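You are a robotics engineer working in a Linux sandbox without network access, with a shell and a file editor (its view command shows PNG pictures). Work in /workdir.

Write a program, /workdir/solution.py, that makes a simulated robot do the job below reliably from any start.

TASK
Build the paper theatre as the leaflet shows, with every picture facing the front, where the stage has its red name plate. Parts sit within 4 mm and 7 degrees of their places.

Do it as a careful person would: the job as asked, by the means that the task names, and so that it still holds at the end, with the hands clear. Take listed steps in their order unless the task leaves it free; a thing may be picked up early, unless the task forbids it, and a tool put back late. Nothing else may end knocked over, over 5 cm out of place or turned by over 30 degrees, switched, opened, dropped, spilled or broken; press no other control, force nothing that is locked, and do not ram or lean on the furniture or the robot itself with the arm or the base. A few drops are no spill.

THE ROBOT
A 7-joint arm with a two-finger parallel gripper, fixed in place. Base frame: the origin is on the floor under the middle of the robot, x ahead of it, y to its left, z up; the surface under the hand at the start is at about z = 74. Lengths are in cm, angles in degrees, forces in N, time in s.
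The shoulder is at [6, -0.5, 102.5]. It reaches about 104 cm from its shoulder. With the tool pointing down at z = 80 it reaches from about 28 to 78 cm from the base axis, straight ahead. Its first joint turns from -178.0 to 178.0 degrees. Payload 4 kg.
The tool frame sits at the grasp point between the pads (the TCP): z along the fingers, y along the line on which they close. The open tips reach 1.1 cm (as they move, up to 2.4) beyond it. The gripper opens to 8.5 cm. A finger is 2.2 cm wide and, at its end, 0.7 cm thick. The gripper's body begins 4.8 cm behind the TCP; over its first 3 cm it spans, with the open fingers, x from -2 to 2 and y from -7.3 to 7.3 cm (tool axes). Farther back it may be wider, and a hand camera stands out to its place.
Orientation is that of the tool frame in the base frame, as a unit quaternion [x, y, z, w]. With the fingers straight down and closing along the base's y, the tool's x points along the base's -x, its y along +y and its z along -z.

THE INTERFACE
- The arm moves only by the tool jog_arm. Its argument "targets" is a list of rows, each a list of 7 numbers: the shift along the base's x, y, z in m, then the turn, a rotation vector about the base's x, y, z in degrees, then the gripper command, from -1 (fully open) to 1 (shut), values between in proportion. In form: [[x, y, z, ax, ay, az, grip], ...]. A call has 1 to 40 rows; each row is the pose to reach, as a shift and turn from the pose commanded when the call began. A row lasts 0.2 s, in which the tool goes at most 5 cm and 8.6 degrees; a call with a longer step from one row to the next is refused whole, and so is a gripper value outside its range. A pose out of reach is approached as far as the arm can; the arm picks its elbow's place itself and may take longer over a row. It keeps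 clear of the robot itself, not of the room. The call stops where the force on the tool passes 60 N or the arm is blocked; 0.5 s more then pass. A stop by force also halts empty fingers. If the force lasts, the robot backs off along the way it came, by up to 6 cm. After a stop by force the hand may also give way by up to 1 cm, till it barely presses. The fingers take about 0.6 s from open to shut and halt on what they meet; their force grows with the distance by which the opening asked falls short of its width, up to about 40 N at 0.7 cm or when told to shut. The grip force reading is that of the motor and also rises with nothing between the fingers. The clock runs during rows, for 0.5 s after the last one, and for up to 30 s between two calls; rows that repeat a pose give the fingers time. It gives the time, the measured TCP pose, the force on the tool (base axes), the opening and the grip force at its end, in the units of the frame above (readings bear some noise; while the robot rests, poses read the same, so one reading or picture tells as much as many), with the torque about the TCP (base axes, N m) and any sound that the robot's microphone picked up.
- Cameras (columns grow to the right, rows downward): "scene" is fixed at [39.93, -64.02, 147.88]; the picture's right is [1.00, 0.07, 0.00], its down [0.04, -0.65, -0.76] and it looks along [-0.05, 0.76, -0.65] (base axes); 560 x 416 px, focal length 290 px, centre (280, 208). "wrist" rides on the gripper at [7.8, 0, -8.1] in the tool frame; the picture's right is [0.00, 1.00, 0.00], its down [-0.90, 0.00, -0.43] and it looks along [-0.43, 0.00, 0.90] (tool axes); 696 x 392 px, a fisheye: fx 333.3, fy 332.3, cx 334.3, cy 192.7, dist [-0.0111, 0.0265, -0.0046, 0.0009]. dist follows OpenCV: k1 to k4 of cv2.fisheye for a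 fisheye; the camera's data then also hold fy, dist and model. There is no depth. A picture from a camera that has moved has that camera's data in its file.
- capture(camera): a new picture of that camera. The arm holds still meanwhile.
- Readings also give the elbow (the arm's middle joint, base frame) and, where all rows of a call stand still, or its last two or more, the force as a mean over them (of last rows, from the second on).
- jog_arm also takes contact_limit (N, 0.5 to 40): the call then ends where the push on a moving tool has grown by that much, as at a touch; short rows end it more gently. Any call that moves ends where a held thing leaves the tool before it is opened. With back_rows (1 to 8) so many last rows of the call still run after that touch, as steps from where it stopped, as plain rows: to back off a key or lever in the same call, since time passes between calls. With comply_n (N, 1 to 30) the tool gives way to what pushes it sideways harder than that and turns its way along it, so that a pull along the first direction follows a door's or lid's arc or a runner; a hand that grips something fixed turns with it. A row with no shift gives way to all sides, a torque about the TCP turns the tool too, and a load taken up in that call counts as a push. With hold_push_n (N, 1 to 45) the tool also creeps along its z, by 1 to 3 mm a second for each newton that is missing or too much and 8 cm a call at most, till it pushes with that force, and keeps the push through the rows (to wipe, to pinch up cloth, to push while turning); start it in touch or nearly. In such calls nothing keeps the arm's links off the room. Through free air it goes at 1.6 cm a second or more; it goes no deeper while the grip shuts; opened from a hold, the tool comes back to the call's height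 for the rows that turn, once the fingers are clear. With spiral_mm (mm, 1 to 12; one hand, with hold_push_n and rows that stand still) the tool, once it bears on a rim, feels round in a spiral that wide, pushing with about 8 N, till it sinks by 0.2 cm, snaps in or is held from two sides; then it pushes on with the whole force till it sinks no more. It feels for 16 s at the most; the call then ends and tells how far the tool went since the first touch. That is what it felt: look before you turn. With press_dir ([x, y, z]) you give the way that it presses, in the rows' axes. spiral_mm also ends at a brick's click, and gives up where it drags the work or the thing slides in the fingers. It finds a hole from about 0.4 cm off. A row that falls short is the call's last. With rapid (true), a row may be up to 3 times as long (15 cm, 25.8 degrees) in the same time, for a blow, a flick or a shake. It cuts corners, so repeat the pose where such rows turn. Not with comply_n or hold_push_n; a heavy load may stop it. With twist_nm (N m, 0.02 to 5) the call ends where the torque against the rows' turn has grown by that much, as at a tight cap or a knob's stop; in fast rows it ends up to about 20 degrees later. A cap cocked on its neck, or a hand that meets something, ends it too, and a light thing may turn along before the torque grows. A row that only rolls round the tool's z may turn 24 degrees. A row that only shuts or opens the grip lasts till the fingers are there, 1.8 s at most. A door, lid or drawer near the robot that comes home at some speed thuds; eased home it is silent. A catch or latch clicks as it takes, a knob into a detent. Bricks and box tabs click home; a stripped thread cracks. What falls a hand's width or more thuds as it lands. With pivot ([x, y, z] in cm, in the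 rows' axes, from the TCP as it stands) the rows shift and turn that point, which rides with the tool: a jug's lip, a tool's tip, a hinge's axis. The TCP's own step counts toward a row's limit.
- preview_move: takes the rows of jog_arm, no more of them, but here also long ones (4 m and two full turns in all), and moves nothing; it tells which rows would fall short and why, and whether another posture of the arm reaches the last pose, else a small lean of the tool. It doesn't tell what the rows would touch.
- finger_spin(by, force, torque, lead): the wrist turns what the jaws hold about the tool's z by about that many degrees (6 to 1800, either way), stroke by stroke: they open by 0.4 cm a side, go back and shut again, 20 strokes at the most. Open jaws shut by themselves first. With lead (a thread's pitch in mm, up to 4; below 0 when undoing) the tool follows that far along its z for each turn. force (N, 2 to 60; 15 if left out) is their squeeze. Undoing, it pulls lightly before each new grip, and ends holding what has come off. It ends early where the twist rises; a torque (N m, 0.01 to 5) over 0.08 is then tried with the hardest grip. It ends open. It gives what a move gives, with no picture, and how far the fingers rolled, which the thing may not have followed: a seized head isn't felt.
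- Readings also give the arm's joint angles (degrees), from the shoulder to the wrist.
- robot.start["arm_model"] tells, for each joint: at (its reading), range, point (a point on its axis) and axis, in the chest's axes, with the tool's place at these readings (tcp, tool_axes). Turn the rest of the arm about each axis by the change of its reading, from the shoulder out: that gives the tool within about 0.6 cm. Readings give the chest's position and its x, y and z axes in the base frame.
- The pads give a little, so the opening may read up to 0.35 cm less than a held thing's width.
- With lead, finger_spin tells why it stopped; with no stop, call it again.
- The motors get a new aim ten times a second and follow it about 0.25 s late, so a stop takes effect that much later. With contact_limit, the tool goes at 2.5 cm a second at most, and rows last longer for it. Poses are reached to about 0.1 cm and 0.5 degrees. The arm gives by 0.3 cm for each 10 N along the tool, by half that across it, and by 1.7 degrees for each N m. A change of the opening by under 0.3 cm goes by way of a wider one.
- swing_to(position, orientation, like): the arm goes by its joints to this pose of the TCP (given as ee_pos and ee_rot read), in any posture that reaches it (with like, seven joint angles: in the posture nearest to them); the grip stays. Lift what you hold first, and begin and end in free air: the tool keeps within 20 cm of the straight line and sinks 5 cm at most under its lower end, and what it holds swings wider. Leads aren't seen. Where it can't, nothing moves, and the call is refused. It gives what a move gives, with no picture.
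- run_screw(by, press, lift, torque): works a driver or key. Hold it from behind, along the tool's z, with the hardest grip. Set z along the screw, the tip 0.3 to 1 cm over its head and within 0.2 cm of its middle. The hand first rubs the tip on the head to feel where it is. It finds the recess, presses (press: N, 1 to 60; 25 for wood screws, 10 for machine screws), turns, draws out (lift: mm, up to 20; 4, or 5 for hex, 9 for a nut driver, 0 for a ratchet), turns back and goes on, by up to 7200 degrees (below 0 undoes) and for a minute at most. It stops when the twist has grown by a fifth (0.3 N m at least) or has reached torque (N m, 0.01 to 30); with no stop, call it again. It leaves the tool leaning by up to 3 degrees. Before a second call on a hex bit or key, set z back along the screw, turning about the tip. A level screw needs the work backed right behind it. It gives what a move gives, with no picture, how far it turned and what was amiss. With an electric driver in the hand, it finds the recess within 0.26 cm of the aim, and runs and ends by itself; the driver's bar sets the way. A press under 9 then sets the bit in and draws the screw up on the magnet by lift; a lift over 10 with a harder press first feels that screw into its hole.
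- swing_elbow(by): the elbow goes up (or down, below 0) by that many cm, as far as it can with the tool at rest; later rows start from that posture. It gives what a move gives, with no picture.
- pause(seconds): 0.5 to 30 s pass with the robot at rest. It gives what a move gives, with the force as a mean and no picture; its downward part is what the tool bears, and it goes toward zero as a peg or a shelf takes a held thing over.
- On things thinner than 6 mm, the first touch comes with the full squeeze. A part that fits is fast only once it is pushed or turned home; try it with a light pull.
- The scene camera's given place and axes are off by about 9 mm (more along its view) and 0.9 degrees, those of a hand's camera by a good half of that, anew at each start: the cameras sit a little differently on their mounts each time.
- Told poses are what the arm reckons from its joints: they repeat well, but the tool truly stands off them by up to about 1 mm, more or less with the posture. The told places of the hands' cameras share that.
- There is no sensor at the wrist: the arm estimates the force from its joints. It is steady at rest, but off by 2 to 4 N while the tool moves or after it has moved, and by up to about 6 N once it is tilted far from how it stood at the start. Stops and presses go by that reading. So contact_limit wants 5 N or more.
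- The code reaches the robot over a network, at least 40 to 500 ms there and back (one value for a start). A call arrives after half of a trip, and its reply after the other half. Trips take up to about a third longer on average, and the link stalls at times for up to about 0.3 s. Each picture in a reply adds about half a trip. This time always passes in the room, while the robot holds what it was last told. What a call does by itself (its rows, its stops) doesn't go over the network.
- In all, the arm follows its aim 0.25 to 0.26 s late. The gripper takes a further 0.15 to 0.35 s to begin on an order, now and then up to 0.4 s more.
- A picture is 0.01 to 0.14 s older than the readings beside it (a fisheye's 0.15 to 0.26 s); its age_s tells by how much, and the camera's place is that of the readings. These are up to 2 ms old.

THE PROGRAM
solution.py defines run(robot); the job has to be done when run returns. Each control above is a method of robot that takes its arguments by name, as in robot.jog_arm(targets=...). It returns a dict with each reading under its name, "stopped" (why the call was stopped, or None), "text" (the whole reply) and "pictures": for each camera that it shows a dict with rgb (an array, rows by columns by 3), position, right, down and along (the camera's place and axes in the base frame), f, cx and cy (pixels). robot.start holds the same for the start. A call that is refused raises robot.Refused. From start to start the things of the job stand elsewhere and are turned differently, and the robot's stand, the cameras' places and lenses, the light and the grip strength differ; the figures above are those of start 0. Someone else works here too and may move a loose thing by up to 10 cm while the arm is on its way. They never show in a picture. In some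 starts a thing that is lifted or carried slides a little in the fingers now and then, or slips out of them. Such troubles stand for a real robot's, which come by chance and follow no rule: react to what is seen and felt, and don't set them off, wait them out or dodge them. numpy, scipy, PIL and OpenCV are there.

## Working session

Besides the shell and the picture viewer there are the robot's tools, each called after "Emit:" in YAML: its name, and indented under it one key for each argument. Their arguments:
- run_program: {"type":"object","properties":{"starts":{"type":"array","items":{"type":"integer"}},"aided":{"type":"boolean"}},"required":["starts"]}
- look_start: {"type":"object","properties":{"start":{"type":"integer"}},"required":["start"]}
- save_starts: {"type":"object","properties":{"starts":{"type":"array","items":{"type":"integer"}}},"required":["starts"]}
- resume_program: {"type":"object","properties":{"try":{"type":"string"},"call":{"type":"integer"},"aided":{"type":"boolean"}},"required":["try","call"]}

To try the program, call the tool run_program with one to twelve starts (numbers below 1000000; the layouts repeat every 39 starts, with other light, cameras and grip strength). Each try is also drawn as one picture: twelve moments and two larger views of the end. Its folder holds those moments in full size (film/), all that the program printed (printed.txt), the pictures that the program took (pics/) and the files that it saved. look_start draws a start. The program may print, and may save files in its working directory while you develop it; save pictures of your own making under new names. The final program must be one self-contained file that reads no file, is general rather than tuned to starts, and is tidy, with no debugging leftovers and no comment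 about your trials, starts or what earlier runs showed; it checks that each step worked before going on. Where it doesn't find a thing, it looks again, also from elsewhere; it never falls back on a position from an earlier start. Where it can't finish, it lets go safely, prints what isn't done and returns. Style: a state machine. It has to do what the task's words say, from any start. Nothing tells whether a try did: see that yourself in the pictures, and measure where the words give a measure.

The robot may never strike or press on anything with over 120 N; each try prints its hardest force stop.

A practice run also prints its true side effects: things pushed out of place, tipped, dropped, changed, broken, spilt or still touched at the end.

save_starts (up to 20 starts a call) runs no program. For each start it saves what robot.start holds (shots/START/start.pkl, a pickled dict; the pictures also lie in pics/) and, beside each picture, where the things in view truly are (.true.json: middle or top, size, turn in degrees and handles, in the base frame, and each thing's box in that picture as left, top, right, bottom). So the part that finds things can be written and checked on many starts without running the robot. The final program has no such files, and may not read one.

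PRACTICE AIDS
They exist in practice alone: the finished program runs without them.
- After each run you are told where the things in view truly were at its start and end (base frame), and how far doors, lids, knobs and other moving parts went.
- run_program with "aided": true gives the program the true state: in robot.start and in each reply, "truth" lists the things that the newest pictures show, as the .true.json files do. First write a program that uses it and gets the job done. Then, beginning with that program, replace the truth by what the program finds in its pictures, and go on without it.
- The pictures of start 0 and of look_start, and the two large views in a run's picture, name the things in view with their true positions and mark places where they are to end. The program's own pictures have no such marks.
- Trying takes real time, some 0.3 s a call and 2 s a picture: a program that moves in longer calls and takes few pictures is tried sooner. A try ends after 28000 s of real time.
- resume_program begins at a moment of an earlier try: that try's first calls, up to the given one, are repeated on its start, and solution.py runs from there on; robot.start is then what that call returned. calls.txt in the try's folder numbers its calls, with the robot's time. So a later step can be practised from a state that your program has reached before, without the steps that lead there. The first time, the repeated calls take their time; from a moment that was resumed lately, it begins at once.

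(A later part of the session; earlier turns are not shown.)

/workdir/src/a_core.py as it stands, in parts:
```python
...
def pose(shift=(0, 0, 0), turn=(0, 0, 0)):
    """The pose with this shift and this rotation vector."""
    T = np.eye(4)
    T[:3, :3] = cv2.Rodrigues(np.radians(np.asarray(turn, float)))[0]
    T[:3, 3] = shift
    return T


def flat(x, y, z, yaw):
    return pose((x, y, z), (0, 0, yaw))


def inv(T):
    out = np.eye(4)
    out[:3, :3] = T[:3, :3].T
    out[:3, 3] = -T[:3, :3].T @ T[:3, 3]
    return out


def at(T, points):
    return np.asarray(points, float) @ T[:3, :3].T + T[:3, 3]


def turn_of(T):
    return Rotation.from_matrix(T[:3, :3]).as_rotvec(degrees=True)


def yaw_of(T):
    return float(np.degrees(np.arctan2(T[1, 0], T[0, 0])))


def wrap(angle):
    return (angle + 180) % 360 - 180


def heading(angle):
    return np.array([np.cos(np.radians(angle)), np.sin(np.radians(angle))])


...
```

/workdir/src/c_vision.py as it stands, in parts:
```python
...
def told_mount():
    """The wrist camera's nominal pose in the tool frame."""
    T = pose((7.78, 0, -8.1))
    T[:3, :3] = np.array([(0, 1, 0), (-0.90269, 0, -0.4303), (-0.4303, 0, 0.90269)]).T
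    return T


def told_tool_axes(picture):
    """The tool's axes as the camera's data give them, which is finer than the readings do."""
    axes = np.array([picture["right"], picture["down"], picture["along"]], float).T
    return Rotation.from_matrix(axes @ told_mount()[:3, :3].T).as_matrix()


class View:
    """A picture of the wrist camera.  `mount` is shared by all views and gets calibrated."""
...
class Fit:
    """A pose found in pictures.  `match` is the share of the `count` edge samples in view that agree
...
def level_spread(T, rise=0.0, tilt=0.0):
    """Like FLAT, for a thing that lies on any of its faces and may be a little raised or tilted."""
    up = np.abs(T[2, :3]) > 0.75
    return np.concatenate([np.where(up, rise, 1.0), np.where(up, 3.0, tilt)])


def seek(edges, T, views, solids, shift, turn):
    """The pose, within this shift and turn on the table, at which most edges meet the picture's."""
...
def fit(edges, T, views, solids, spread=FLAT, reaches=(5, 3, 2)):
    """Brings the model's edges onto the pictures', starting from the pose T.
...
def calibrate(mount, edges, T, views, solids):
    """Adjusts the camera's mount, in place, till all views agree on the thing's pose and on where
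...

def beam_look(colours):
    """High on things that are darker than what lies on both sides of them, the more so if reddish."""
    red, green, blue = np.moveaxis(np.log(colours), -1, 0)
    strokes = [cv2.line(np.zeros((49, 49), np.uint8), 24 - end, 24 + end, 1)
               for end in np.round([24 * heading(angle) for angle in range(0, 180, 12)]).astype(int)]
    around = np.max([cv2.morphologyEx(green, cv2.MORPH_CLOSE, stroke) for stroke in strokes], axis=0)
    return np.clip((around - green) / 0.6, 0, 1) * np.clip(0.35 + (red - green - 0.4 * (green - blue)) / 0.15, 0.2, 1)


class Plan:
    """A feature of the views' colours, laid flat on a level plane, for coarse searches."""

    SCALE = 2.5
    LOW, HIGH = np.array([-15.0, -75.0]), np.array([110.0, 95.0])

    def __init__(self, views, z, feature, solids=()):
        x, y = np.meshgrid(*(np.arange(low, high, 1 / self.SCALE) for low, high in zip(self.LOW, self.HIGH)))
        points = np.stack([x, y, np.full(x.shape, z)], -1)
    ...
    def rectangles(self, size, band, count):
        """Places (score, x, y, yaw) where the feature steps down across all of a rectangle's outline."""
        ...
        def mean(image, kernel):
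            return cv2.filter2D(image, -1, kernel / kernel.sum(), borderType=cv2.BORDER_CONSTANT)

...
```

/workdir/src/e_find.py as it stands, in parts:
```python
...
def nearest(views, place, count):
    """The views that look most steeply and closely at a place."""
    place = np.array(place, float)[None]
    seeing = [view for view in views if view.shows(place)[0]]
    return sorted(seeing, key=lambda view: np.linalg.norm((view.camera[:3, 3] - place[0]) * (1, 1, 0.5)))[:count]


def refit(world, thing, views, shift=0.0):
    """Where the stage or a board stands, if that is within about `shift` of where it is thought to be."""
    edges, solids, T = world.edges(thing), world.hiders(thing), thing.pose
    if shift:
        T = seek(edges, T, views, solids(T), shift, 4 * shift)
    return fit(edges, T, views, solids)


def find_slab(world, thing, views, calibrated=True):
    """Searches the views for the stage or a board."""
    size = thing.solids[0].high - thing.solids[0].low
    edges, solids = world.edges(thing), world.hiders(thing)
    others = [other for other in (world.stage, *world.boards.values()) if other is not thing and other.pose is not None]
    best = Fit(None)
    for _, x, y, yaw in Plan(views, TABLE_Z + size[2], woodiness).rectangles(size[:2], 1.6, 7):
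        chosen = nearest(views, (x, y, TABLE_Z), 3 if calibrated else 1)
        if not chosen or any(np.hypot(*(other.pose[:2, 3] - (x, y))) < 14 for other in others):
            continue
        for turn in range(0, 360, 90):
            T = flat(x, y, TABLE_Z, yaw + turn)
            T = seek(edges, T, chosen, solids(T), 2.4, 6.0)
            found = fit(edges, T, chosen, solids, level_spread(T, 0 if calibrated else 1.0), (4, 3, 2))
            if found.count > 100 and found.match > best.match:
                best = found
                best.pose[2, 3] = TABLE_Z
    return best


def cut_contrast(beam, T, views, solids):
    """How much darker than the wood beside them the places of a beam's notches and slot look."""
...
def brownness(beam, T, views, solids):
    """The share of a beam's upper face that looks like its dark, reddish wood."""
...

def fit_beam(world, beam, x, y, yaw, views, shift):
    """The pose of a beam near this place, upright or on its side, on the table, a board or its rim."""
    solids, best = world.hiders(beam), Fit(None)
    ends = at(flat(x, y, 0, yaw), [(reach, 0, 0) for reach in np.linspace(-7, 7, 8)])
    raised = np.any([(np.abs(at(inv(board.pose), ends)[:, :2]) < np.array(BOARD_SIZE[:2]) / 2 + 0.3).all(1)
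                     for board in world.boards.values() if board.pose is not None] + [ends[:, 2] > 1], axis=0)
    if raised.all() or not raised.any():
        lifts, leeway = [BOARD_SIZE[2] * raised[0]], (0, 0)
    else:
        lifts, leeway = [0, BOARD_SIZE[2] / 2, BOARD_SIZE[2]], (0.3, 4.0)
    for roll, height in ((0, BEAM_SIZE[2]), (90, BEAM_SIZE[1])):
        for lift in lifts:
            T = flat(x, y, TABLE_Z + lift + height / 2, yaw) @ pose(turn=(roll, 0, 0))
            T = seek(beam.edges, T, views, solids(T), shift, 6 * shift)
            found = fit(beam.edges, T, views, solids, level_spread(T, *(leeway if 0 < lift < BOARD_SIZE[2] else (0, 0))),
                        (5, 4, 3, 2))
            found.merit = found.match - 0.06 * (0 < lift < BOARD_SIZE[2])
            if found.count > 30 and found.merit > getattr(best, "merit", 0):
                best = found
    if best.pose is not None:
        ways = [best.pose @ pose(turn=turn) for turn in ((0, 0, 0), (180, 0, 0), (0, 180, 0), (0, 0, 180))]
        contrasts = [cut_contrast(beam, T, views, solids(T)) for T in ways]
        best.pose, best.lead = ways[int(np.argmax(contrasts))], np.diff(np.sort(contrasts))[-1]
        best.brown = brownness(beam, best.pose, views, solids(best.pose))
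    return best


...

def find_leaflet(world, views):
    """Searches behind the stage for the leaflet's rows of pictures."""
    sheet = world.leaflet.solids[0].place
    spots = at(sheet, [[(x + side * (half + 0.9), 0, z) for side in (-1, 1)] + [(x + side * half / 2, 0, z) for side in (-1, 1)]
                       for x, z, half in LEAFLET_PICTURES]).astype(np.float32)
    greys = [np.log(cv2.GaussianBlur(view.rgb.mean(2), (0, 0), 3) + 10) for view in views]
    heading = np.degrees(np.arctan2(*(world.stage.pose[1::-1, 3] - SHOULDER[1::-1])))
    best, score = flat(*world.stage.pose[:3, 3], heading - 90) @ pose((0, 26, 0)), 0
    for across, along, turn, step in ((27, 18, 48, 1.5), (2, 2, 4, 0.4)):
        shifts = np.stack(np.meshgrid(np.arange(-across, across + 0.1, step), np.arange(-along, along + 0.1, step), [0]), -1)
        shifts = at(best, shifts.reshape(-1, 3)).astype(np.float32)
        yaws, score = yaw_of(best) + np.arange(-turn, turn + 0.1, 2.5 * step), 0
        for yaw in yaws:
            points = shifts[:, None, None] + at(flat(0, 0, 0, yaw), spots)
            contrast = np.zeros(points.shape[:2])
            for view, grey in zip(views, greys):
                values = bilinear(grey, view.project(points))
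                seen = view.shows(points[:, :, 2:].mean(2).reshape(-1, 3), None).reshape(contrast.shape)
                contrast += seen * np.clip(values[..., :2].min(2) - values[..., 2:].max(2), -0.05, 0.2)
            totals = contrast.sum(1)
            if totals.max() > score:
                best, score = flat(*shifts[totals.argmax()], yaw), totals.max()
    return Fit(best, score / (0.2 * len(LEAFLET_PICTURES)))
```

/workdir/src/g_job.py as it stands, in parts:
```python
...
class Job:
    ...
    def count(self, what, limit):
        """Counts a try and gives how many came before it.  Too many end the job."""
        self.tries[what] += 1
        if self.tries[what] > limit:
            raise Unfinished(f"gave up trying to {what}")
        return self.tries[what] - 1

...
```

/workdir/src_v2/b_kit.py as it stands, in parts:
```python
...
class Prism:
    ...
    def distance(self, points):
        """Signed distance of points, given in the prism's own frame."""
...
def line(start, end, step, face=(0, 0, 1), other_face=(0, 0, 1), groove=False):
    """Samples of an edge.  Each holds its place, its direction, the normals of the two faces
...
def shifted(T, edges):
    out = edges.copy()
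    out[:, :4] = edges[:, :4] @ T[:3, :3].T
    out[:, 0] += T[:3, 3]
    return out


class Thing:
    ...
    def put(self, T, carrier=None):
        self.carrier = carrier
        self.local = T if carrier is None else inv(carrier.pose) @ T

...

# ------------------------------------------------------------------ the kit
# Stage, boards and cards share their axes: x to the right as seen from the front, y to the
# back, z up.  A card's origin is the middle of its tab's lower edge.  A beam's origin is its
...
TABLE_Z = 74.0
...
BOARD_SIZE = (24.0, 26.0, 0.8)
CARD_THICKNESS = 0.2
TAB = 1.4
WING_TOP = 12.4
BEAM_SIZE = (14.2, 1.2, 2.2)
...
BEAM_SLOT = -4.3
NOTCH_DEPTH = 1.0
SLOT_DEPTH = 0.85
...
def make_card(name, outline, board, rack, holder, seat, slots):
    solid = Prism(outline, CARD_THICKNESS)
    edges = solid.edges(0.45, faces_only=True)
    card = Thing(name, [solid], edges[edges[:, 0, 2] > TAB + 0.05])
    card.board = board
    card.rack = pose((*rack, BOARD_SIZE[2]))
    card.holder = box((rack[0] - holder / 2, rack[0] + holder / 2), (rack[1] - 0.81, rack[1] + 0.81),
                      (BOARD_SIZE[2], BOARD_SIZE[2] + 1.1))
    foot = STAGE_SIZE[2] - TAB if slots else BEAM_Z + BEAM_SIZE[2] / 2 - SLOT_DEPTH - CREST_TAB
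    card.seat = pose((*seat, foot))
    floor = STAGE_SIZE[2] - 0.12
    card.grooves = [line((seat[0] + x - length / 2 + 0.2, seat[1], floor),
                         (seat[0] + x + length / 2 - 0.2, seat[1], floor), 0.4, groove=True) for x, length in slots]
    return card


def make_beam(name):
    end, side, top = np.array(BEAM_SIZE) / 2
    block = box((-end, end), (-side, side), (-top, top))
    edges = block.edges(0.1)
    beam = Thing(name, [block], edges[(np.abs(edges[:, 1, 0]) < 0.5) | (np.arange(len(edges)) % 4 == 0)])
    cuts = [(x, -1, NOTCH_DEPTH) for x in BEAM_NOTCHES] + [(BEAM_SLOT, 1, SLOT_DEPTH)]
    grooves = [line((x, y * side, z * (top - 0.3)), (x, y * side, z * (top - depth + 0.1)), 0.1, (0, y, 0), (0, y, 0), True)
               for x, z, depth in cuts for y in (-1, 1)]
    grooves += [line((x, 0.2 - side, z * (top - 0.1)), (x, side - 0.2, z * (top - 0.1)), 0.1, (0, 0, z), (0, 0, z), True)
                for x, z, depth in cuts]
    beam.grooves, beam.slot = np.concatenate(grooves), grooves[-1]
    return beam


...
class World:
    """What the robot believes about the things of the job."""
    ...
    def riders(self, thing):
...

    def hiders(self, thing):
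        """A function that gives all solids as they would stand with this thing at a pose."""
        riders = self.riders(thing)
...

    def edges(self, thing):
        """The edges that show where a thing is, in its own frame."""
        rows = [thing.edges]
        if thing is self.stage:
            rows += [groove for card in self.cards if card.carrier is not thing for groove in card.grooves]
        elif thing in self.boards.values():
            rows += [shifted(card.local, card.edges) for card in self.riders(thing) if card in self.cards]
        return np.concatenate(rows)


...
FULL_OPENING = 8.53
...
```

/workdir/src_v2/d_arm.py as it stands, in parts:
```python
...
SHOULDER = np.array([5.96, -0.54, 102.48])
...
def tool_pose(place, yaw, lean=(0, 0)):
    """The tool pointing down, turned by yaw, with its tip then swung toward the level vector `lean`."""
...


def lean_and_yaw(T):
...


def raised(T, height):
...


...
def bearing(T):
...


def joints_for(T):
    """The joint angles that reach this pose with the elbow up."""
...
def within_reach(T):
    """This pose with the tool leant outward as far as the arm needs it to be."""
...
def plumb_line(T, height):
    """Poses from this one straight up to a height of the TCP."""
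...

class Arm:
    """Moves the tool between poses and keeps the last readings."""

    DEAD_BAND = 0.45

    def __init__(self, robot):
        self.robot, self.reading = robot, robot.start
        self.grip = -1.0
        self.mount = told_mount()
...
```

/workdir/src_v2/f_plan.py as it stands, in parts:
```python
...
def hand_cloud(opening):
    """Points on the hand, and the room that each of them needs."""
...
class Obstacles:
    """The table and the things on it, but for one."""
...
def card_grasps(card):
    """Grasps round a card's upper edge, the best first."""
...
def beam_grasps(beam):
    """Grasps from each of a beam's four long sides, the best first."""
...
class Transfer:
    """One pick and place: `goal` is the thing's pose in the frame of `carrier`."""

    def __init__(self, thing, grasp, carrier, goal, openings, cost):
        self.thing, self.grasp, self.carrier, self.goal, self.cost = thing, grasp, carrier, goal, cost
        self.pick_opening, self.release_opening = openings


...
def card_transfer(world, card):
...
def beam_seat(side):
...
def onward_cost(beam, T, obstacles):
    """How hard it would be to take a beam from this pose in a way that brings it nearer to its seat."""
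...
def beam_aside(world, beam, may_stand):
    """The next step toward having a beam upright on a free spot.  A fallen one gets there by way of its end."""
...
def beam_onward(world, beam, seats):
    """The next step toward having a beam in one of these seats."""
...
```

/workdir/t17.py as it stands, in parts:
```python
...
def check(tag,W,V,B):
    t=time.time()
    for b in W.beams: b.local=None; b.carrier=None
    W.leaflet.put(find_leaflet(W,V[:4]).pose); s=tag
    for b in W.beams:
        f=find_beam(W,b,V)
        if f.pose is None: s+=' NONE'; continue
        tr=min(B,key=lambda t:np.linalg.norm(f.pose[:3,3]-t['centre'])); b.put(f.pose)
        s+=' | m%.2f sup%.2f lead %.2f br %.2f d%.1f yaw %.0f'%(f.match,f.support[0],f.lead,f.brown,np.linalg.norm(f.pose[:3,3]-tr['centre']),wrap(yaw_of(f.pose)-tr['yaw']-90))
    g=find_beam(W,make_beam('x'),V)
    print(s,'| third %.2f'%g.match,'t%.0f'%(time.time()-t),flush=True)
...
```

View /workdir/v/a.png

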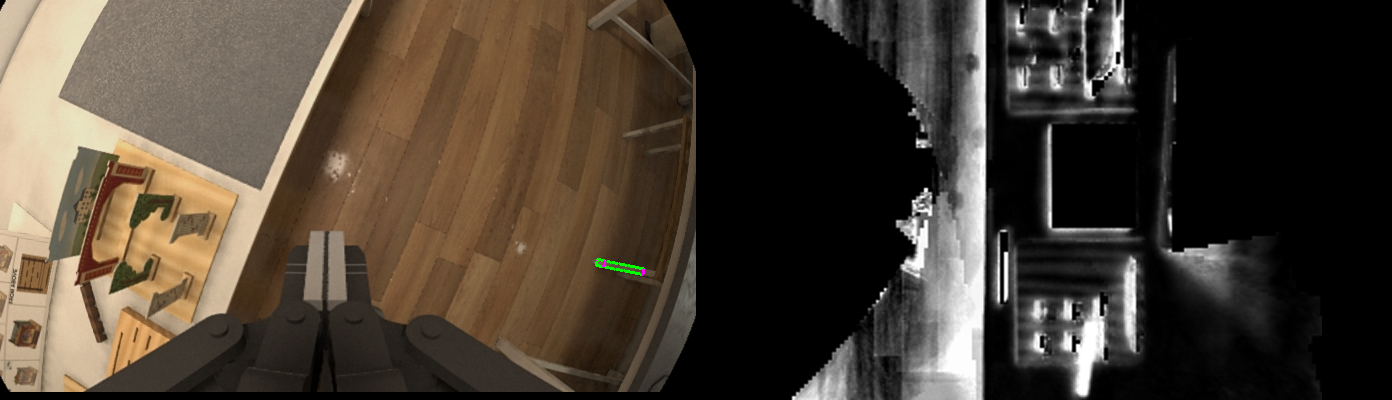

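```bash
cd /workdir && export OMP_NUM_THREADS=1 OPENBLAS_NUM_THREADS=1 && cat > sub.py <<'E'
def sub(path, old, new):
    s=open(path).read(); assert s.count(old)==1,(path,old,s.count(old)); open(path,'w').write(s.replace(old,new))
def between(path, a, b, new):
    s=open(path).read(); i=s.index(a); j=s.index(b,i) if b else len(s); open(path,'w').write(s[:i]+new+s[j:])
E
python3 - <<'E'
from sub import *
between('src/c_vision.py','def beam_look','class Plan','''def beam_look(colours):
    """High on things that are darker than what lies on both sides of them, the more so if narrow and reddish."""
    red, green, blue = np.moveaxis(np.log(colours), -1, 0)
    strokes = [cv2.line(np.zeros((49, 49), np.uint8), 24 - end, 24 + end, 1)
               for end in np.round([24 * heading(angle) for angle in range(0, 180, 12)]).astype(int)]
    near = cv2.morphologyEx(green, cv2.MORPH_CLOSE, cv2.getStructuringElement(cv2.MORPH_ELLIPSE, (13, 13)))
    far = np.max([cv2.morphologyEx(green, cv2.MORPH_CLOSE, stroke) for stroke in strokes], axis=0)
    dark = np.clip((near - green) / 0.6, 0, 1) + np.clip((far - green) / 0.6, 0, 1) * np.clip((far + 0.6) / 0.3, 0, 1)
    return dark / 2 * np.clip(0.35 + (red - green - 0.4 * (green - blue)) / 0.15, 0.2, 1)


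''')
between('src/e_find.py','def fit_beam','def find_leaflet','''def turned_right(beam, found, views, solids):
    """Turns a beam's pose the way that its cuts show.  The match drops if it does not look like a beam."""
    ways = [found.pose @ pose(turn=turn) for turn in ((0, 0, 0), (180, 0, 0), (0, 180, 0), (0, 0, 180))]
    contrasts = [cut_contrast(beam, T, views, solids(T)) for T in ways]
    found.pose = ways[int(np.argmax(contrasts))]
    signs = (np.diff(np.sort(contrasts))[-1] / 0.06, found.support[0] / 0.45,
             brownness(beam, found.pose, views, solids(found.pose)) / 0.6)
    found.match *= np.prod(np.clip(signs, 0.5, 1))
    return found


def fit_beam(world, beam, x, y, yaw, views, shift):
    """The pose of a beam near this place, upright or on its side, on the table, a board or its rim."""
    solids, best, merit = world.hiders(beam), Fit(None), 0
    ends = at(flat(x, y, 0, yaw), [(reach, 0, 0) for reach in np.linspace(-7, 7, 8)])
    on_board = np.any([(np.abs(at(inv(board.pose), ends)[:, :2]) < np.array(BOARD_SIZE[:2]) / 2 + 0.3).all(1)
                       for board in world.boards.values()], axis=0)
    shares = (0, 0.5, 1) if on_board.any() and not on_board.all() else (float(on_board[0]),)
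    for (roll, height), share in product(((0, BEAM_SIZE[2]), (90, BEAM_SIZE[1])), shares):
        tilted = share == 0.5
        T = flat(x, y, TABLE_Z + share * BOARD_SIZE[2] + height / 2, yaw) @ pose(turn=(roll, 0, 0))
        T = seek(beam.edges, T, views, solids(T), shift, 6 * shift)
        found = fit(beam.edges, T, views, solids, level_spread(T, 0.3 * tilted, 4.0 * tilted), (5, 4, 3, 2))
        if found.count > 30 and found.match - 0.06 * tilted > merit:
            best, merit = found, found.match - 0.06 * tilted
    return turned_right(beam, best, views, solids) if merit else best


def overlap(world, beam, T):
    """The share of a beam's length that would be in the way of other things at this pose."""
    axis = at(T, [(x, 0, 0) for x in np.linspace(-7, 7, 29)])
    return np.mean(np.min([solid.distance(at(inv(P), axis)) for solid, P in world.solids(but=[beam])], axis=0) < 0.25)


def find_beam(world, beam, views):
    """Searches the views for a beam that is not the other one."""
    plan = Plan(views, TABLE_Z + 1.8, beam_look, world.solids(but=[beam, *world.boards.values()]))
    best = Fit(None)
    for _, x, y, yaw in plan.rectangles((BEAM_SIZE[0], 1.7), 1.0, 12):
        chosen = nearest(views, (x, y, TABLE_Z + 1), 4)
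        if chosen and overlap(world, beam, flat(x, y, TABLE_Z + 1.7, yaw)) < 0.4:
            found = fit_beam(world, beam, x, y, yaw, chosen, 1.5)
            if found.match > best.match and overlap(world, beam, found.pose) < 0.15:
                best = found
    return best


''')
sub('t17.py',"""' | m%.2f sup%.2f lead %.2f br %.2f d%.1f yaw %.0f'%(f.match,f.support[0],f.lead,f.brown,""","""' | m%.2f sup%.2f d%.1f yaw %.0f'%(f.match,f.support[0],""")
E
python3 t17.py
```

```text
013_start40 | m0.79 sup0.77 d0.1 yaw 0 | m0.71 sup0.63 d0.3 yaw -0 | third 0.00 t11
013_start42 | m0.83 sup0.89 d0.1 yaw 0 | m0.83 sup0.91 d0.1 yaw 0 | third 0.00 t15
013_start45 | m0.89 sup0.97 d0.1 yaw 0 | m0.65 sup0.47 d0.1 yaw 0 | third 0.00 t13
013_start46 | m0.76 sup0.76 d0.1 yaw 1 | m0.71 sup0.86 d0.1 yaw 0 | third 0.08 t17
013_start48 | m0.77 sup0.74 d0.1 yaw 0 | m0.71 sup0.83 d0.1 yaw 1 | third 0.07 t13
013_start51 | m0.74 sup0.71 d0.2 yaw 0 | m0.72 sup0.66 d0.2 yaw 0 | third 0.06 t12
013_start52 | m0.82 sup0.79 d0.1 yaw 0 | m0.76 sup0.76 d0.1 yaw -1 | third 0.00 t16
013_start53 | m0.80 sup0.78 d0.0 yaw 0 | m0.73 sup0.71 d0.1 yaw -0 | third 0.00 t10
2 | m0.80 sup0.64 d0.3 yaw -0 | m0.79 sup0.89 d0.2 yaw 6 | third 0.11 t14
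4 | m0.77 sup0.63 d0.3 yaw 0 | m0.63 sup0.54 d0.0 yaw -1 | third 0.11 t13
5 | m0.77 sup0.96 d0.2 yaw 1 | m0.67 sup0.72 d0.2 yaw 0 | third 0.13 t11
8 | m0.79 sup0.80 d0.0 yaw -0 | m0.65 sup0.61 d0.1 yaw -0 | third 0.00 t11
15 | m0.83 sup0.97 d0.1 yaw 158 | m0.76 sup0.71 d0.1 yaw 0 | third 0.03 t12
19 | m0.70 sup0.78 d0.0 yaw 0 | m0.65 sup0.58 d0.1 yaw 1 | third 0.12 t12
20 | m0.77 sup0.84 d0.2 yaw 0 | m0.56 sup0.56 d0.6 yaw 0 | third 0.06 t11
22 | m0.86 sup0.92 d0.1 yaw -0 | m0.80 sup0.97 d0.1 yaw -0 | third 0.10 t8
25 | m0.81 sup0.83 d0.0 yaw -0 | m0.73 sup0.75 d0.0 yaw 31 | third 0.10 t12
28 | m0.88 sup0.82 d0.1 yaw 0 | m0.83 sup0.69 d0.1 yaw -0 | third 0.07 t13
35 | m0.80 sup0.74 d0.1 yaw 1 | m0.73 sup0.81 d0.1 yaw -0 | third 0.07 t15
49 | m0.80 sup0.77 d0.0 yaw 3 | m0.71 sup0.77 d0.1 yaw -1 | third 0.00 t14
```

```bash
cd /workdir && export OMP_NUM_THREADS=1 OPENBLAS_NUM_THREADS=1 && python3 - <<'E'
from sub import *
between('src/d_arm.py','class Arm:',None,'''class Blocked(Exception):
    """The arm met something, or fell short of its goal."""


class Slipped(Exception):
    """The held thing has left the fingers."""


class Arm:
    """Moves the tool between poses and keeps the last readings."""

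    DEAD_BAND = 0.45

    def __init__(self, robot):
        self.robot, self.reading = robot, robot.start
        self.opening = FULL_OPENING
        self.held_width = None
        self.mount = told_mount()

    @property
    def pose(self):
        T = pose(self.reading["ee_pos"])
        T[:3, :3] = Rotation.from_quat(self.reading["ee_rot"]).as_matrix()
        return T

    @property
    def width(self):
        return self.reading["width"]

    def take(self, reading):
        """Keeps a reply, and checks that what was held is still there."""
        self.reading = reading
        if self.held_width and (self.width < 0.45 * self.held_width or "left the tool" in (reading["stopped"] or "")):
            self.held_width = None
            raise Slipped()

    def look(self):
        picture = self.robot.capture(camera="wrist")["pictures"]["wrist"]
        tool = self.pose
        tool[:3, :3] = told_tool_axes(picture)
        return View(picture, tool, self.width, self.mount)

    def path(self, goals, step, turn_step):
        """Poses on the way through the goals, rolling the way round that the last joint allows."""
        poses, here = [], self.pose
        for goal in goals:
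            (lean, yaw), (new_lean, new_yaw) = lean_and_yaw(here), lean_and_yaw(goal)
            turn = wrap(new_yaw - yaw)
            if abs(turn) > 12 or np.linalg.norm(goal[:3, 3] - here[:3, 3]) > 8:
                roll = joints_for(goal)[6] - joints_for(here)[6] + wrap(bearing(goal) - bearing(here))
                turn = roll + wrap(turn - roll)
            count = int(np.ceil(max(np.linalg.norm(goal[:3, 3] - here[:3, 3]) / step, 1e-3,
                                    np.hypot(turn, np.linalg.norm(new_lean - lean)) / turn_step)))
            poses += [tool_pose(here[:3, 3] + share * (goal[:3, 3] - here[:3, 3]), yaw + share * turn,
                                lean + share * (new_lean - lean)) for share in np.arange(1, count + 1) / count]
            here = goal
        return poses

    def jog(self, poses, **options):
        """Runs through these poses and tells whether nothing stopped the tool."""
        origin, grip = self.pose, 1 - 2 * self.opening / FULL_OPENING
        for first in range(0, len(poses), 40):
            part = poses[first:first + 40]
            rows = [[*((T[:3, 3] - origin[:3, 3]) / 100).tolist(), *turn_of(T @ inv(origin)).tolist(), grip] for T in part]
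            self.take(self.robot.jog_arm(targets=rows, **options))
            origin = part[-1]
            if self.reading["stopped"]:
                return False
            if np.linalg.norm(self.pose[:3, 3] - origin[:3, 3]) > 1.5:
                raise Blocked()
        return True

    def move(self, *goals, step=4.5):
        """Goes through the goals in free air, and comes to rest."""
        poses = self.path(goals, step, 8.0)
        if not self.jog(poses + poses[-1:] * 2):
            raise Blocked()

    def feel(self, *goals, limit=10.0, step=0.5):
        """Goes slowly through the goals, and tells whether it got there without a touch."""
        poses = self.path(goals, step, 4.0)
        return self.jog(poses + poses[-1:], contact_limit=limit)

    def followable(self, goal, point):
        """The goal without a turn too small for the joints to follow, but with this point of the tool in its place."""
        if np.linalg.norm(turn_of(goal @ inv(self.pose))) < self.DEAD_BAND:
            return pose(at(goal, point) - at(self.pose, point)) @ self.pose
        return goal

    def set_fingers(self, *openings):
        """Brings the fingers to these openings, one after the other."""
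        self.opening = float(min(openings[-1], FULL_OPENING))
        rows = [[0.0] * 6 + [float(1 - 2 * min(opening / FULL_OPENING, 1))] for opening in openings]
        self.take(self.robot.jog_arm(targets=rows))

    def swing(self, T):
        """Goes to a pose in free air, into the posture with the elbow up."""
        self.take(self.robot.swing_to(position=T[:3, 3].tolist(), like=joints_for(T),
                                      orientation=Rotation.from_matrix(T[:3, :3]).as_quat().tolist()))

    def lift_elbow(self):
        if abs(self.reading["joint angles"][2]) > 30:
            self.take(self.robot.swing_elbow(by=15.0))
''')
sub('src/b_kit.py','''    card.board = board
''','''    rim = solid.edges(0.1)
    rim = rim[(np.abs(rim[:, 1, 1]) > 0.5) | (np.arange(len(rim)) % 4 == 0)]
    card.outline_and_rim = rim
    card.board = board
''')
sub('src/b_kit.py','''    def edges(self, thing):
        """The edges that show where a thing is, in its own frame."""
        rows = [thing.edges]
        if thing is self.stage:
            rows += [groove for card in self.cards if card.carrier is not thing for groove in card.grooves]
        elif thing in self.boards.values():
            rows += [shifted(card.local, card.edges) for card in self.riders(thing) if card in self.cards]
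        return np.concatenate(rows)
''','''    def edges(self, thing):
        """The edges that show where the stage or a board is, in its own frame."""
        rows = [thing.edges] + [shifted(rider.local, rider.edges) for rider in self.riders(thing)]
        if thing is self.stage:
            rows += [groove for card in self.cards if card.carrier is not thing for groove in card.grooves]
        return np.concatenate(rows)
''')
between('src/e_find.py','def refit','def find_slab','''def refit(world, thing, views, shift=0.0, focus=(0, 0, 0)):
    """Where the stage or a board stands, if that is within about `shift` of where it is thought to be.
    The pose is level, and truest at the point `focus` of the thing."""
    edges, solids, T = world.edges(thing), world.hiders(thing), raised(thing.pose, TABLE_Z - thing.pose[2, 3])
    if shift:
        T = seek(edges, T, views, solids(T), shift, 4 * shift)
    found = fit(edges, T, views, solids, (1, 1, 0.1, 0.1, 0.1, 3), (6, 4, 3, 2))
    level = flat(0, 0, 0, yaw_of(found.pose))
    found.pose = pose(at(found.pose, focus) - at(level, focus)) @ level
    return found


def convincing(found, least=0.5):
    return found.count > 30 and found.match > least and min(found.support[:2]) > 0.7 * least


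def refit_beam(world, beam, views):
    """Where a loose beam lies, if that is near where it is thought to be."""
    solids = world.hiders(beam)
    T = seek(beam.edges, beam.pose, views, solids(beam.pose), 1.2, 7.0)
    askew = np.abs(T[2, :3]).max() < np.cos(np.radians(1.0))
    return fit(beam.edges, T, views, solids, level_spread(T, 0.1 + 0.2 * askew, 2.0 * askew), (6, 4, 3, 2))


def refit_seated(world, thing, views):
    """Where a part sits on the stage, given the play that it has there."""
    T, solids = thing.pose, world.hiders(thing)
    if thing in world.beams:
        edges = np.concatenate([thing.edges, thing.slot])
        starts, spread = [T @ pose((x, 0, 0)) for x in (0, -0.4, 0.4)], (0.5, 0.2, 0.1, 0.2, 0.2, 0.5)
    elif thing is world.crest:
        edges = thing.edges
        starts, spread = [T @ pose((0, y, 0)) for y in (0, -0.4, 0.4)], (0.2, 0.3, 0.05, 0.5, 0.1, 0.5)
    else:
        edges = thing.edges
        starts, spread = [T @ pose(turn=(lean, 0, 0)) for lean in (0, -2, 2)], (0.1, 0.02, 0.05, 2.0, 0.1, 0.1)
    return max((fit(edges, start, views, solids, spread, (4, 3, 2)) for start in starts), key=lambda found: found.match)


def refit_held(world, thing, view):
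    """Where a held thing is: it may have shifted and turned between the pads."""
    across = np.abs(thing.local[1, :3]) > 0.7
    spread = np.concatenate([np.where(across, 0.03, 0.6), np.where(across, 4.0, 0.1)])
    edges = np.concatenate([thing.edges, thing.slot])
    return fit(edges, view.tool @ thing.local, [view], world.hiders(thing), spread, (12, 8, 5, 3, 2))


''')
s=open('src/f_plan.py').read()
s+='''

def hemmed_in(world, beam, card):
    """Whether a beam would be much harder to take once this card stands on the stage."""
    now, place = onward_cost(beam, beam.pose, Obstacles(world, beam)), (card.carrier, card.local)
    card.carrier, card.local = world.stage, card.seat
    later = onward_cost(beam, beam.pose, Obstacles(world, beam))
    card.carrier, card.local = place
    return later > max(now + 1.5, 4.5)


def next_transfer(world):
    """The next pick and place in the leaflet's order, or one that clears the way for it."""
    card = next(card for card in world.cards if card.carrier is not world.stage)
    loose = [beam for beam in world.beams if beam.carrier is not world.stage]
    if card is world.crest and loose:
        taken = [np.sign(beam.local[0, 3]) for beam in world.beams if beam not in loose]
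        seats = [beam_seat(side) for side in (-1, 1) if side not in taken]
        loose.sort(key=lambda beam: beam.carrier is None)
        return next(filter(None, (beam_onward(world, beam, seats) for beam in loose)), None)
    early = (beam_aside(world, beam, False) for beam in loose if hemmed_in(world, beam, card))
    loose.sort(key=lambda beam: np.linalg.norm((beam.pose - card.pose)[:2, 3]))
    blocking = (beam_aside(world, beam, False) for beam in loose if beam.carrier is None)
    return next(filter(None, early), None) or card_transfer(world, card) or next(filter(None, blocking), None)
'''
open('src/f_plan.py','w').write(s)
E
cat > src/g_job.py <<'E'


# ------------------------------------------------------------------ the job


class Unfinished(Exception):
    """The job cannot go on."""


class Moved(Exception):
    """A thing is not where it was seen before."""


def camera_pose(eye, yaw, lean=(0, 0)):
    """The tool's pose that puts the wrist camera at this place."""
    T = tool_pose((0, 0, 0), yaw, lean)
    return pose(np.asarray(eye) - at(T, told_mount()[:3, 3])) @ T


def round_shoulder(radius, angle, z):
    return np.append(SHOULDER[:2] + radius * heading(angle), z)


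SURVEYS = [[camera_pose(round_shoulder(36, angle, 126), angle - 25) for angle in (62, 36, 10, -18)],
           [camera_pose(round_shoulder(33, angle, 114), angle - 15) for angle in (-35, -10, 15, 40, 65)],
           [camera_pose(round_shoulder(46, angle, 126), angle - 180, 25 * heading(angle)) for angle in (62, 36, 10, -18)]]

# Where to aim at one try after another: along a slot and across it.
CARD_AIMS = [(0, 0), (0, 0.14), (0, -0.14), (0.35, 0), (-0.35, 0), (0, 0.28), (0, -0.28), (0.7, 0), (-0.7, 0), (0, 0)]
BEAM_AIMS = [(0, 0), (0, 0.25), (0, -0.25), (0.2, 0), (-0.2, 0), (0, 0.45), (0, -0.45), (0, 0)]


class Job:
    """The state machine.  Each state is a method that does its step, checks it and returns the next state."""

    def __init__(self, robot):
        self.arm, self.world = Arm(robot), World()
        for card in self.world.cards:
            card.grasps = card_grasps(card)
        first, second = self.world.beams
        first.grasps = second.grasps = beam_grasps(first)
        self.views, self.tries = [], Counter()
        self.calibrated = False
        self.transfer = self.held = self.origin = self.failure = None
        self.misses = 0

    # ---------------------------------------------------------- getting about

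    def count(self, what, limit):
        """Counts a try and gives how many came before it.  Too many end the job."""
        self.tries[what] += 1
        if self.tries[what] > limit:
            raise Unfinished(f"could not {what}")
        return self.tries[what] - 1

    def safe_height(self, T):
        """The TCP's height at which the hand, turned like this, and its load pass over everything."""
        world, tops = self.world, [TABLE_Z + 14.0]
        for solid, place in world.solids(but=[world.leaflet, self.held]):
            tops.append(at(place, solid.corners)[:, 2].max())
        points = hand_cloud(2.0)[0]
        if self.held:
            points = np.concatenate([points, at(self.held.local, self.held.solids[0].corners)])
        return max(tops) + 2.5 + T[2, 3] - at(T, points)[:, 2].min()

    def overhead(self, T):
        """The way from a pose straight up to the safe height."""
        line = plumb_line(T, self.safe_height(T)) or [within_reach(T)]
        return plumb_line(T, self.safe_height(line[-1])) or line

    def travel(self, T):
        """Climbs, and crosses over to above this pose."""
        climb, end = self.overhead(self.arm.pose), self.overhead(T)[-1]
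        self.arm.move(*climb, climb[-1], end)
        self.arm.lift_elbow()

    def descend(self, T):
        line = [P for P in plumb_line(T, self.arm.pose[2, 3] - 1.0)[::-1] if P[2, 3] > T[2, 3] + 1.0]
        self.arm.move(*line, within_reach(T))

    def withdraw(self):
        """Takes the hand up and back toward the robot."""
        here = self.arm.pose
        home = tool_pose(round_shoulder(42, bearing(here), max(here[2, 3], 96)), lean_and_yaw(here)[1])
        self.travel(home)
        self.arm.move(raised(home, max(112 - home[2, 3], 0)))

    def locate(self, slab, view, focus):
        """Corrects the pose of the stage or a board by a picture."""
        for shift in (0, 2.5):
            found = refit(self.world, slab, [view], shift, focus)
            if convincing(found):
                return slab.put(found.pose)
        raise Moved()

    # ---------------------------------------------------------- getting to know the table

    def survey(self):
        attempt = self.count("find all the parts", 2 * len(SURVEYS))
        first, *others = SURVEYS[attempt % len(SURVEYS)]
        self.withdraw()
        if not self.held:
            self.arm.set_fingers(0)
        self.arm.swing(first)
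        self.arm.move(first)
        self.views = [self.arm.look()] + self.views[:4 * bool(attempt % len(SURVEYS))]
        for T in others:
            self.arm.move(T)
            self.views.insert(0, self.arm.look())
        return self.find_parts if self.calibrated else self.calibrate_camera

    def calibrate_camera(self):
        arm, world, stage, close = self.arm, self.world, self.world.stage, []
        found = find_slab(world, stage, self.views, calibrated=False)
        if found.match < 0.55:
            return self.survey
        stage.put(found.pose)
        x, y = stage.pose[:2, 3]
        angle = bearing(tool_pose((x, y, 90), 0))
        self.travel(tool_pose((x, y, 93), angle - 45))
        for z, opening, yaws in ((93, FULL_OPENING, (-45, -135, -225, -315)), (84, 1.0, (-315, -225, -135, -45))):
            arm.set_fingers(opening)
            for yaw in yaws:
                arm.move(within_reach(tool_pose((x, y, z), angle + yaw)))
                close.append(arm.look())
                if len(close) == 4 and find_slab(world, stage, close, calibrated=False).match < 0.5:
                    return self.survey
        found = calibrate(arm.mount, world.edges(stage), stage.pose, close + self.views, world.hiders(stage))
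        if found.match < 0.62:
            arm.mount[:] = told_mount()
            return self.survey
        stage.put(found.pose)
        self.views += close[:4]
        self.calibrated = True
        return self.find_parts

    def find_parts(self):
        world, views = self.world, self.views
        for slab in (world.stage, *world.boards.values()):
            found = Fit(None) if slab.pose is None else refit(world, slab, nearest(views, slab.pose[:3, 3], 3), 2.0)
            if not convincing(found):
                found = find_slab(world, slab, views)
            if found.match < 0.48:
                return self.survey
            slab.put(raised(found.pose, TABLE_Z - found.pose[2, 3]))
        world.leaflet.put(find_leaflet(world, views).pose)
        loose = [beam for beam in world.beams if beam.carrier not in (world.stage, self.arm)]
        for beam in loose:
            near = [] if beam.pose is None else nearest(views, beam.pose[:3, 3], 4)
            found = refit_beam(world, beam, near) if near else Fit(None)
            beam.put(*(found.pose, beam.carrier) if convincing(found) else (None, None))
        for beam in loose:
            if beam.pose is None:
                found = find_beam(world, beam, views)
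                if found.match < 0.4:
                    return self.survey
                beam.put(found.pose)
        self.tries["find all the parts"] = 0
        return self.carry if self.held else self.choose

    # ---------------------------------------------------------- one pick and place after another

    def choose(self):
        if self.failure:
            return self.finish
        if self.world.crest.carrier is self.world.stage:
            return self.inspect
        self.transfer = next_transfer(self.world)
        if not self.transfer:
            self.count("find room for the hand at the next part", 1)
            return self.survey
        return self.approach

    def sight(self, thing, views):
        """Corrects the pose of the thing to be picked up by the latest pictures."""
        if thing.carrier is not None and thing in self.world.cards:
            return self.locate(thing.carrier, views[-1], thing.local[:3, 3])
        found = refit_beam(self.world, thing, views)
        if not convincing(found, 0.4):
            raise Moved()
        thing.put(found.pose, thing.carrier)

    def approach(self):
        thing, grasp, arm = self.transfer.thing, self.transfer.grasp, self.arm
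        self.count(f"pick up the {thing.name}", 10)
        planned = thing.pose
        self.travel(planned @ grasp.entry)
        arm.set_fingers(self.transfer.pick_opening)
        views = [arm.look()]
        self.sight(thing, views)
        if np.linalg.norm(at(thing.pose, thing.solids[0].corners) - at(planned, thing.solids[0].corners), axis=1).max() > 1.0:
            return self.choose
        T = thing.pose @ grasp.entry
        hover = raised(T, top_of(thing) + 1.0 - at(T, (0, 0, 2.4))[2])
        self.descend(hover)
        self.sight(thing, views + [arm.look()])
        return self.grip

    def grip(self):
        thing, grasp, arm = self.transfer.thing, self.transfer.grasp, self.arm
        T, tips = thing.pose @ grasp.entry, (0, 0, 2.0)
        rise = arm.pose[2, 3] - T[2, 3]
        if not arm.feel(*(arm.followable(within_reach(raised(T, part * rise)), tips) for part in (0.85, 0.4, 0))):
            raise Blocked()
        arm.set_fingers(0)
        if not 0.45 * grasp.width < arm.width < grasp.width + 0.35:
            arm.set_fingers(max(self.transfer.pick_opening, arm.width + 0.8))
            raise Moved()
        ideal = inv(grasp.tool)
        shift = (inv(arm.pose) @ T)[:3, 3] * (1, 0, 1)
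        self.origin, self.held, self.misses = (thing.carrier, thing.local), thing, 0
        thing.carrier, thing.local, arm.held_width = arm, pose(shift) @ ideal, grasp.width
        return self.lift

    def lift(self):
        arm = self.arm
        arm.move(within_reach(raised(arm.pose, 2.0)), step=0.5)
        view = arm.look()
        board = self.origin[0]
        if board is not None and not convincing(refit(self.world, board, [view]), 0.4):
            arm.feel(raised(arm.pose, -2.0))
            self.transfer = self.way_back()
            return self.release
        self.check_hold(view)
        return self.carry

    def way_back(self):
        """The transfer that puts the held thing back where it was taken from."""
        old, (carrier, local) = self.transfer, self.origin
        return Transfer(old.thing, old.grasp, carrier, local, (old.pick_opening,) * 2, 0)

    def check_hold(self, view):
        thing = self.held
        if thing in self.world.beams:
            found = refit_held(self.world, thing, view)
            if found.match > 0.5:
                thing.local = inv(view.tool) @ found.pose

    def target(self):
        """Where the held thing is to go, in its carrier's frame, as things stand and after the misses so far."""
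        world, goal = self.world, self.transfer.goal
        if self.held is world.crest and self.transfer.carrier is world.stage:
            left, right = sorted((at(beam.local, (BEAM_SLOT, 0, 0)) for beam in world.beams), key=lambda slot: slot[0])
            goal = flat(*(left + right)[:2] / 2, 0, np.degrees(np.arctan2(*(right - left)[1::-1]))) @ pose(-goal[:3, 3] * (1, 1, 0)) @ goal
        aims = BEAM_AIMS if self.held in world.beams else CARD_AIMS
        return pose((*aims[self.misses % len(aims)], 0)) @ goal

    def tool_at(self, local, height=0.0):
        """The tool's pose that has the held thing this high over a pose in its carrier's frame."""
        T = raised(self.transfer.carrier.pose @ local @ inv(self.held.local), height)
        return self.arm.followable(within_reach(T), self.held.local[:3, 3])

    def look_at_goal(self):
        view = self.arm.look()
        self.locate(self.transfer.carrier, view, self.transfer.goal[:3, 3])
        self.check_hold(view)

    def carry(self):
        self.travel(self.transfer.carrier.pose @ self.transfer.goal @ inv(self.held.local))
        self.look_at_goal()
        self.descend(self.tool_at(self.target(), self.transfer.depth + 1.5))
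        return self.align

    def align(self):
        for gap in (0.8, 0.35):
            self.look_at_goal()
            self.arm.feel(self.tool_at(self.target(), self.transfer.depth + gap))
        self.look_at_goal()
        return self.insert

    def insert(self):
        arm, thing, depth, target = self.arm, self.held, self.transfer.depth, self.target()
        sway = ((0, 0.1), (0, -0.03), (0.11, -0.1), (-0.11, -0.2), (0.11, -0.3), (0, -0.42)) if depth else ()
        way = [self.tool_at(pose((0, across, 0)) @ target, depth + height) for across, height in sway]
        arm.feel(*way, self.tool_at(target, -0.1), limit=11.0 if depth else 6.0, step=0.25)
        short = thing.pose[2, 3] - (self.transfer.carrier.pose @ target)[2, 3]
        if short < max(depth - 0.6, 0.35):
            if depth and (thing in self.world.beams or thing is self.world.crest):
                arm.feel(self.tool_at(self.transfer.goal, max(short, 0) + 0.1), step=0.15)
            return self.release
        self.misses += 1
        self.count(f"set the {thing.name} in", 12)
        arm.move(within_reach(raised(arm.pose, depth + 1.5 - short)), step=0.7)
        return self.align

    def release(self):
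        arm, thing, transfer = self.arm, self.held, self.transfer
        arm.held_width = self.held = None
        loose = transfer.grasp.width + 0.35
        arm.set_fingers(loose, loose, loose, transfer.release_opening)
        thing.carrier, thing.local = transfer.carrier, transfer.goal
        arm.move(*plumb_line(arm.pose, top_of(thing) + 4.5), step=2.0)
        return self.verify if thing.carrier is self.world.stage else self.choose

    def look_at_stage(self, place):
        """A picture from over a place on the stage, set right by how the stage looks in it."""
        arm, stage = self.arm, self.world.stage
        self.travel(tool_pose(at(stage.pose, (*place, 16)), lean_and_yaw(arm.pose)[1]))
        view = arm.look()
        self.locate(stage, view, (*place, 8))
        return view

    def verify(self):
        world, thing = self.world, self.transfer.thing
        near_side = np.sign(at(inv(world.stage.pose), SHOULDER)[:2] - thing.local[:2, 3])
        aside = near_side * ((5, 0) if thing in world.beams else (0, 8))
        for side in (1, -1):
            found = refit_seated(world, thing, [self.look_at_stage(thing.local[:2, 3] + side * aside)])
            if found.count > 12 and found.match > 0.4:
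                thing.put(found.pose, world.stage)
                return self.choose
        return self.search

    def search(self):
        raise Unfinished(f"lost the {self.transfer.thing.name}")

    # ---------------------------------------------------------- mishaps and the end

    def note_slip(self):
        self.held.put(None)
        self.held = None
        return self.search

    def retreat(self):
        self.count("move freely", 6)
        if self.held is None and self.arm.width < 1.0:
            self.arm.set_fingers(1.2)
        return self.survey

    def inspect(self):
        self.look_at_stage((0, 0))
        return self.finish

    def give_up(self):
        """Puts back what is held or, failing that, lets go of it where it touches something."""
        arm = self.arm
        self.tries.clear()
        if self.held and self.origin and self.origin[0] is not None:
            self.transfer, self.origin, self.misses = self.way_back(), None, 0
            return self.carry
        if self.held:
            self.held.put(None)
            self.held = arm.held_width = None
            arm.feel(raised(arm.pose, TABLE_Z + 2.4 - arm.pose[2, 3]), limit=6.0)
            arm.set_fingers(arm.width + 1.5)
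        return self.finish

    def finish(self):
        world = self.world
        try:
            self.withdraw()
        except (Blocked, self.arm.robot.Refused):
            print("The hand could not be taken clear.")
        left = [part.name for part in world.cards + world.beams if part.carrier is not world.stage]
        if self.failure:
            print(f"Stopped: {self.failure}. Not in place: {', '.join(left) or 'nothing that is known'}.")
        else:
            print("The theatre is built.")


def run(robot):
    job = Job(robot)
    state = job.survey
    while state:
        try:
            state = state()
        except Slipped:
            state = job.note_slip
        except Moved:
            state = job.survey
        except (Blocked, robot.Refused):
            state = job.retreat
        except Unfinished as reason:
            job.failure = job.failure or reason
            state = job.give_up
E
python3 - <<'E'
from sub import *
sub('src/f_plan.py','''    """One pick and place: `goal` is the thing's pose in the frame of `carrier`."""

    def __init__(self, thing, grasp, carrier, goal, openings, cost):
        self.thing, self.grasp, self.carrier, self.goal, self.cost = thing, grasp, carrier, goal, cost
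        self.pick_opening, self.release_opening = openings
''','''    """One pick and place: `goal` is the thing's pose in the frame of `carrier`, and `depth`
    how far it sinks into a slot there."""

    def __init__(self, thing, grasp, carrier, goal, openings, cost):
        self.thing, self.grasp, self.carrier, self.goal, self.cost = thing, grasp, carrier, goal, cost
        self.pick_opening, self.release_opening = openings
        self.depth = thing.depths[carrier is None or carrier.name != "stage"]
''')
sub('src/b_kit.py','''    card.board = board
''','''    card.depths = (TAB if slots else SLOT_DEPTH, HOLDER_HEIGHT)
    card.board = board
''')
sub('src/b_kit.py','BOARD_SIZE[2] + 1.1))','BOARD_SIZE[2] + HOLDER_HEIGHT))')
sub('src/b_kit.py','CARD_THICKNESS = 0.2\n','HOLDER_HEIGHT = 1.1\nCARD_THICKNESS = 0.2\n')
sub('src/b_kit.py','''    return beam
''','''    beam.depths = (NOTCH_DEPTH, 0.0)
    return beam
''')
sub('src/b_kit.py','''# ------------------------------------------------------------------ the kit
''','''def top_of(thing):
    return at(thing.pose, thing.solids[0].corners)[:, 2].max()


# ------------------------------------------------------------------ the kit
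''')
E
./build.sh z_dev.py && echo ok
```

```text
ok
```

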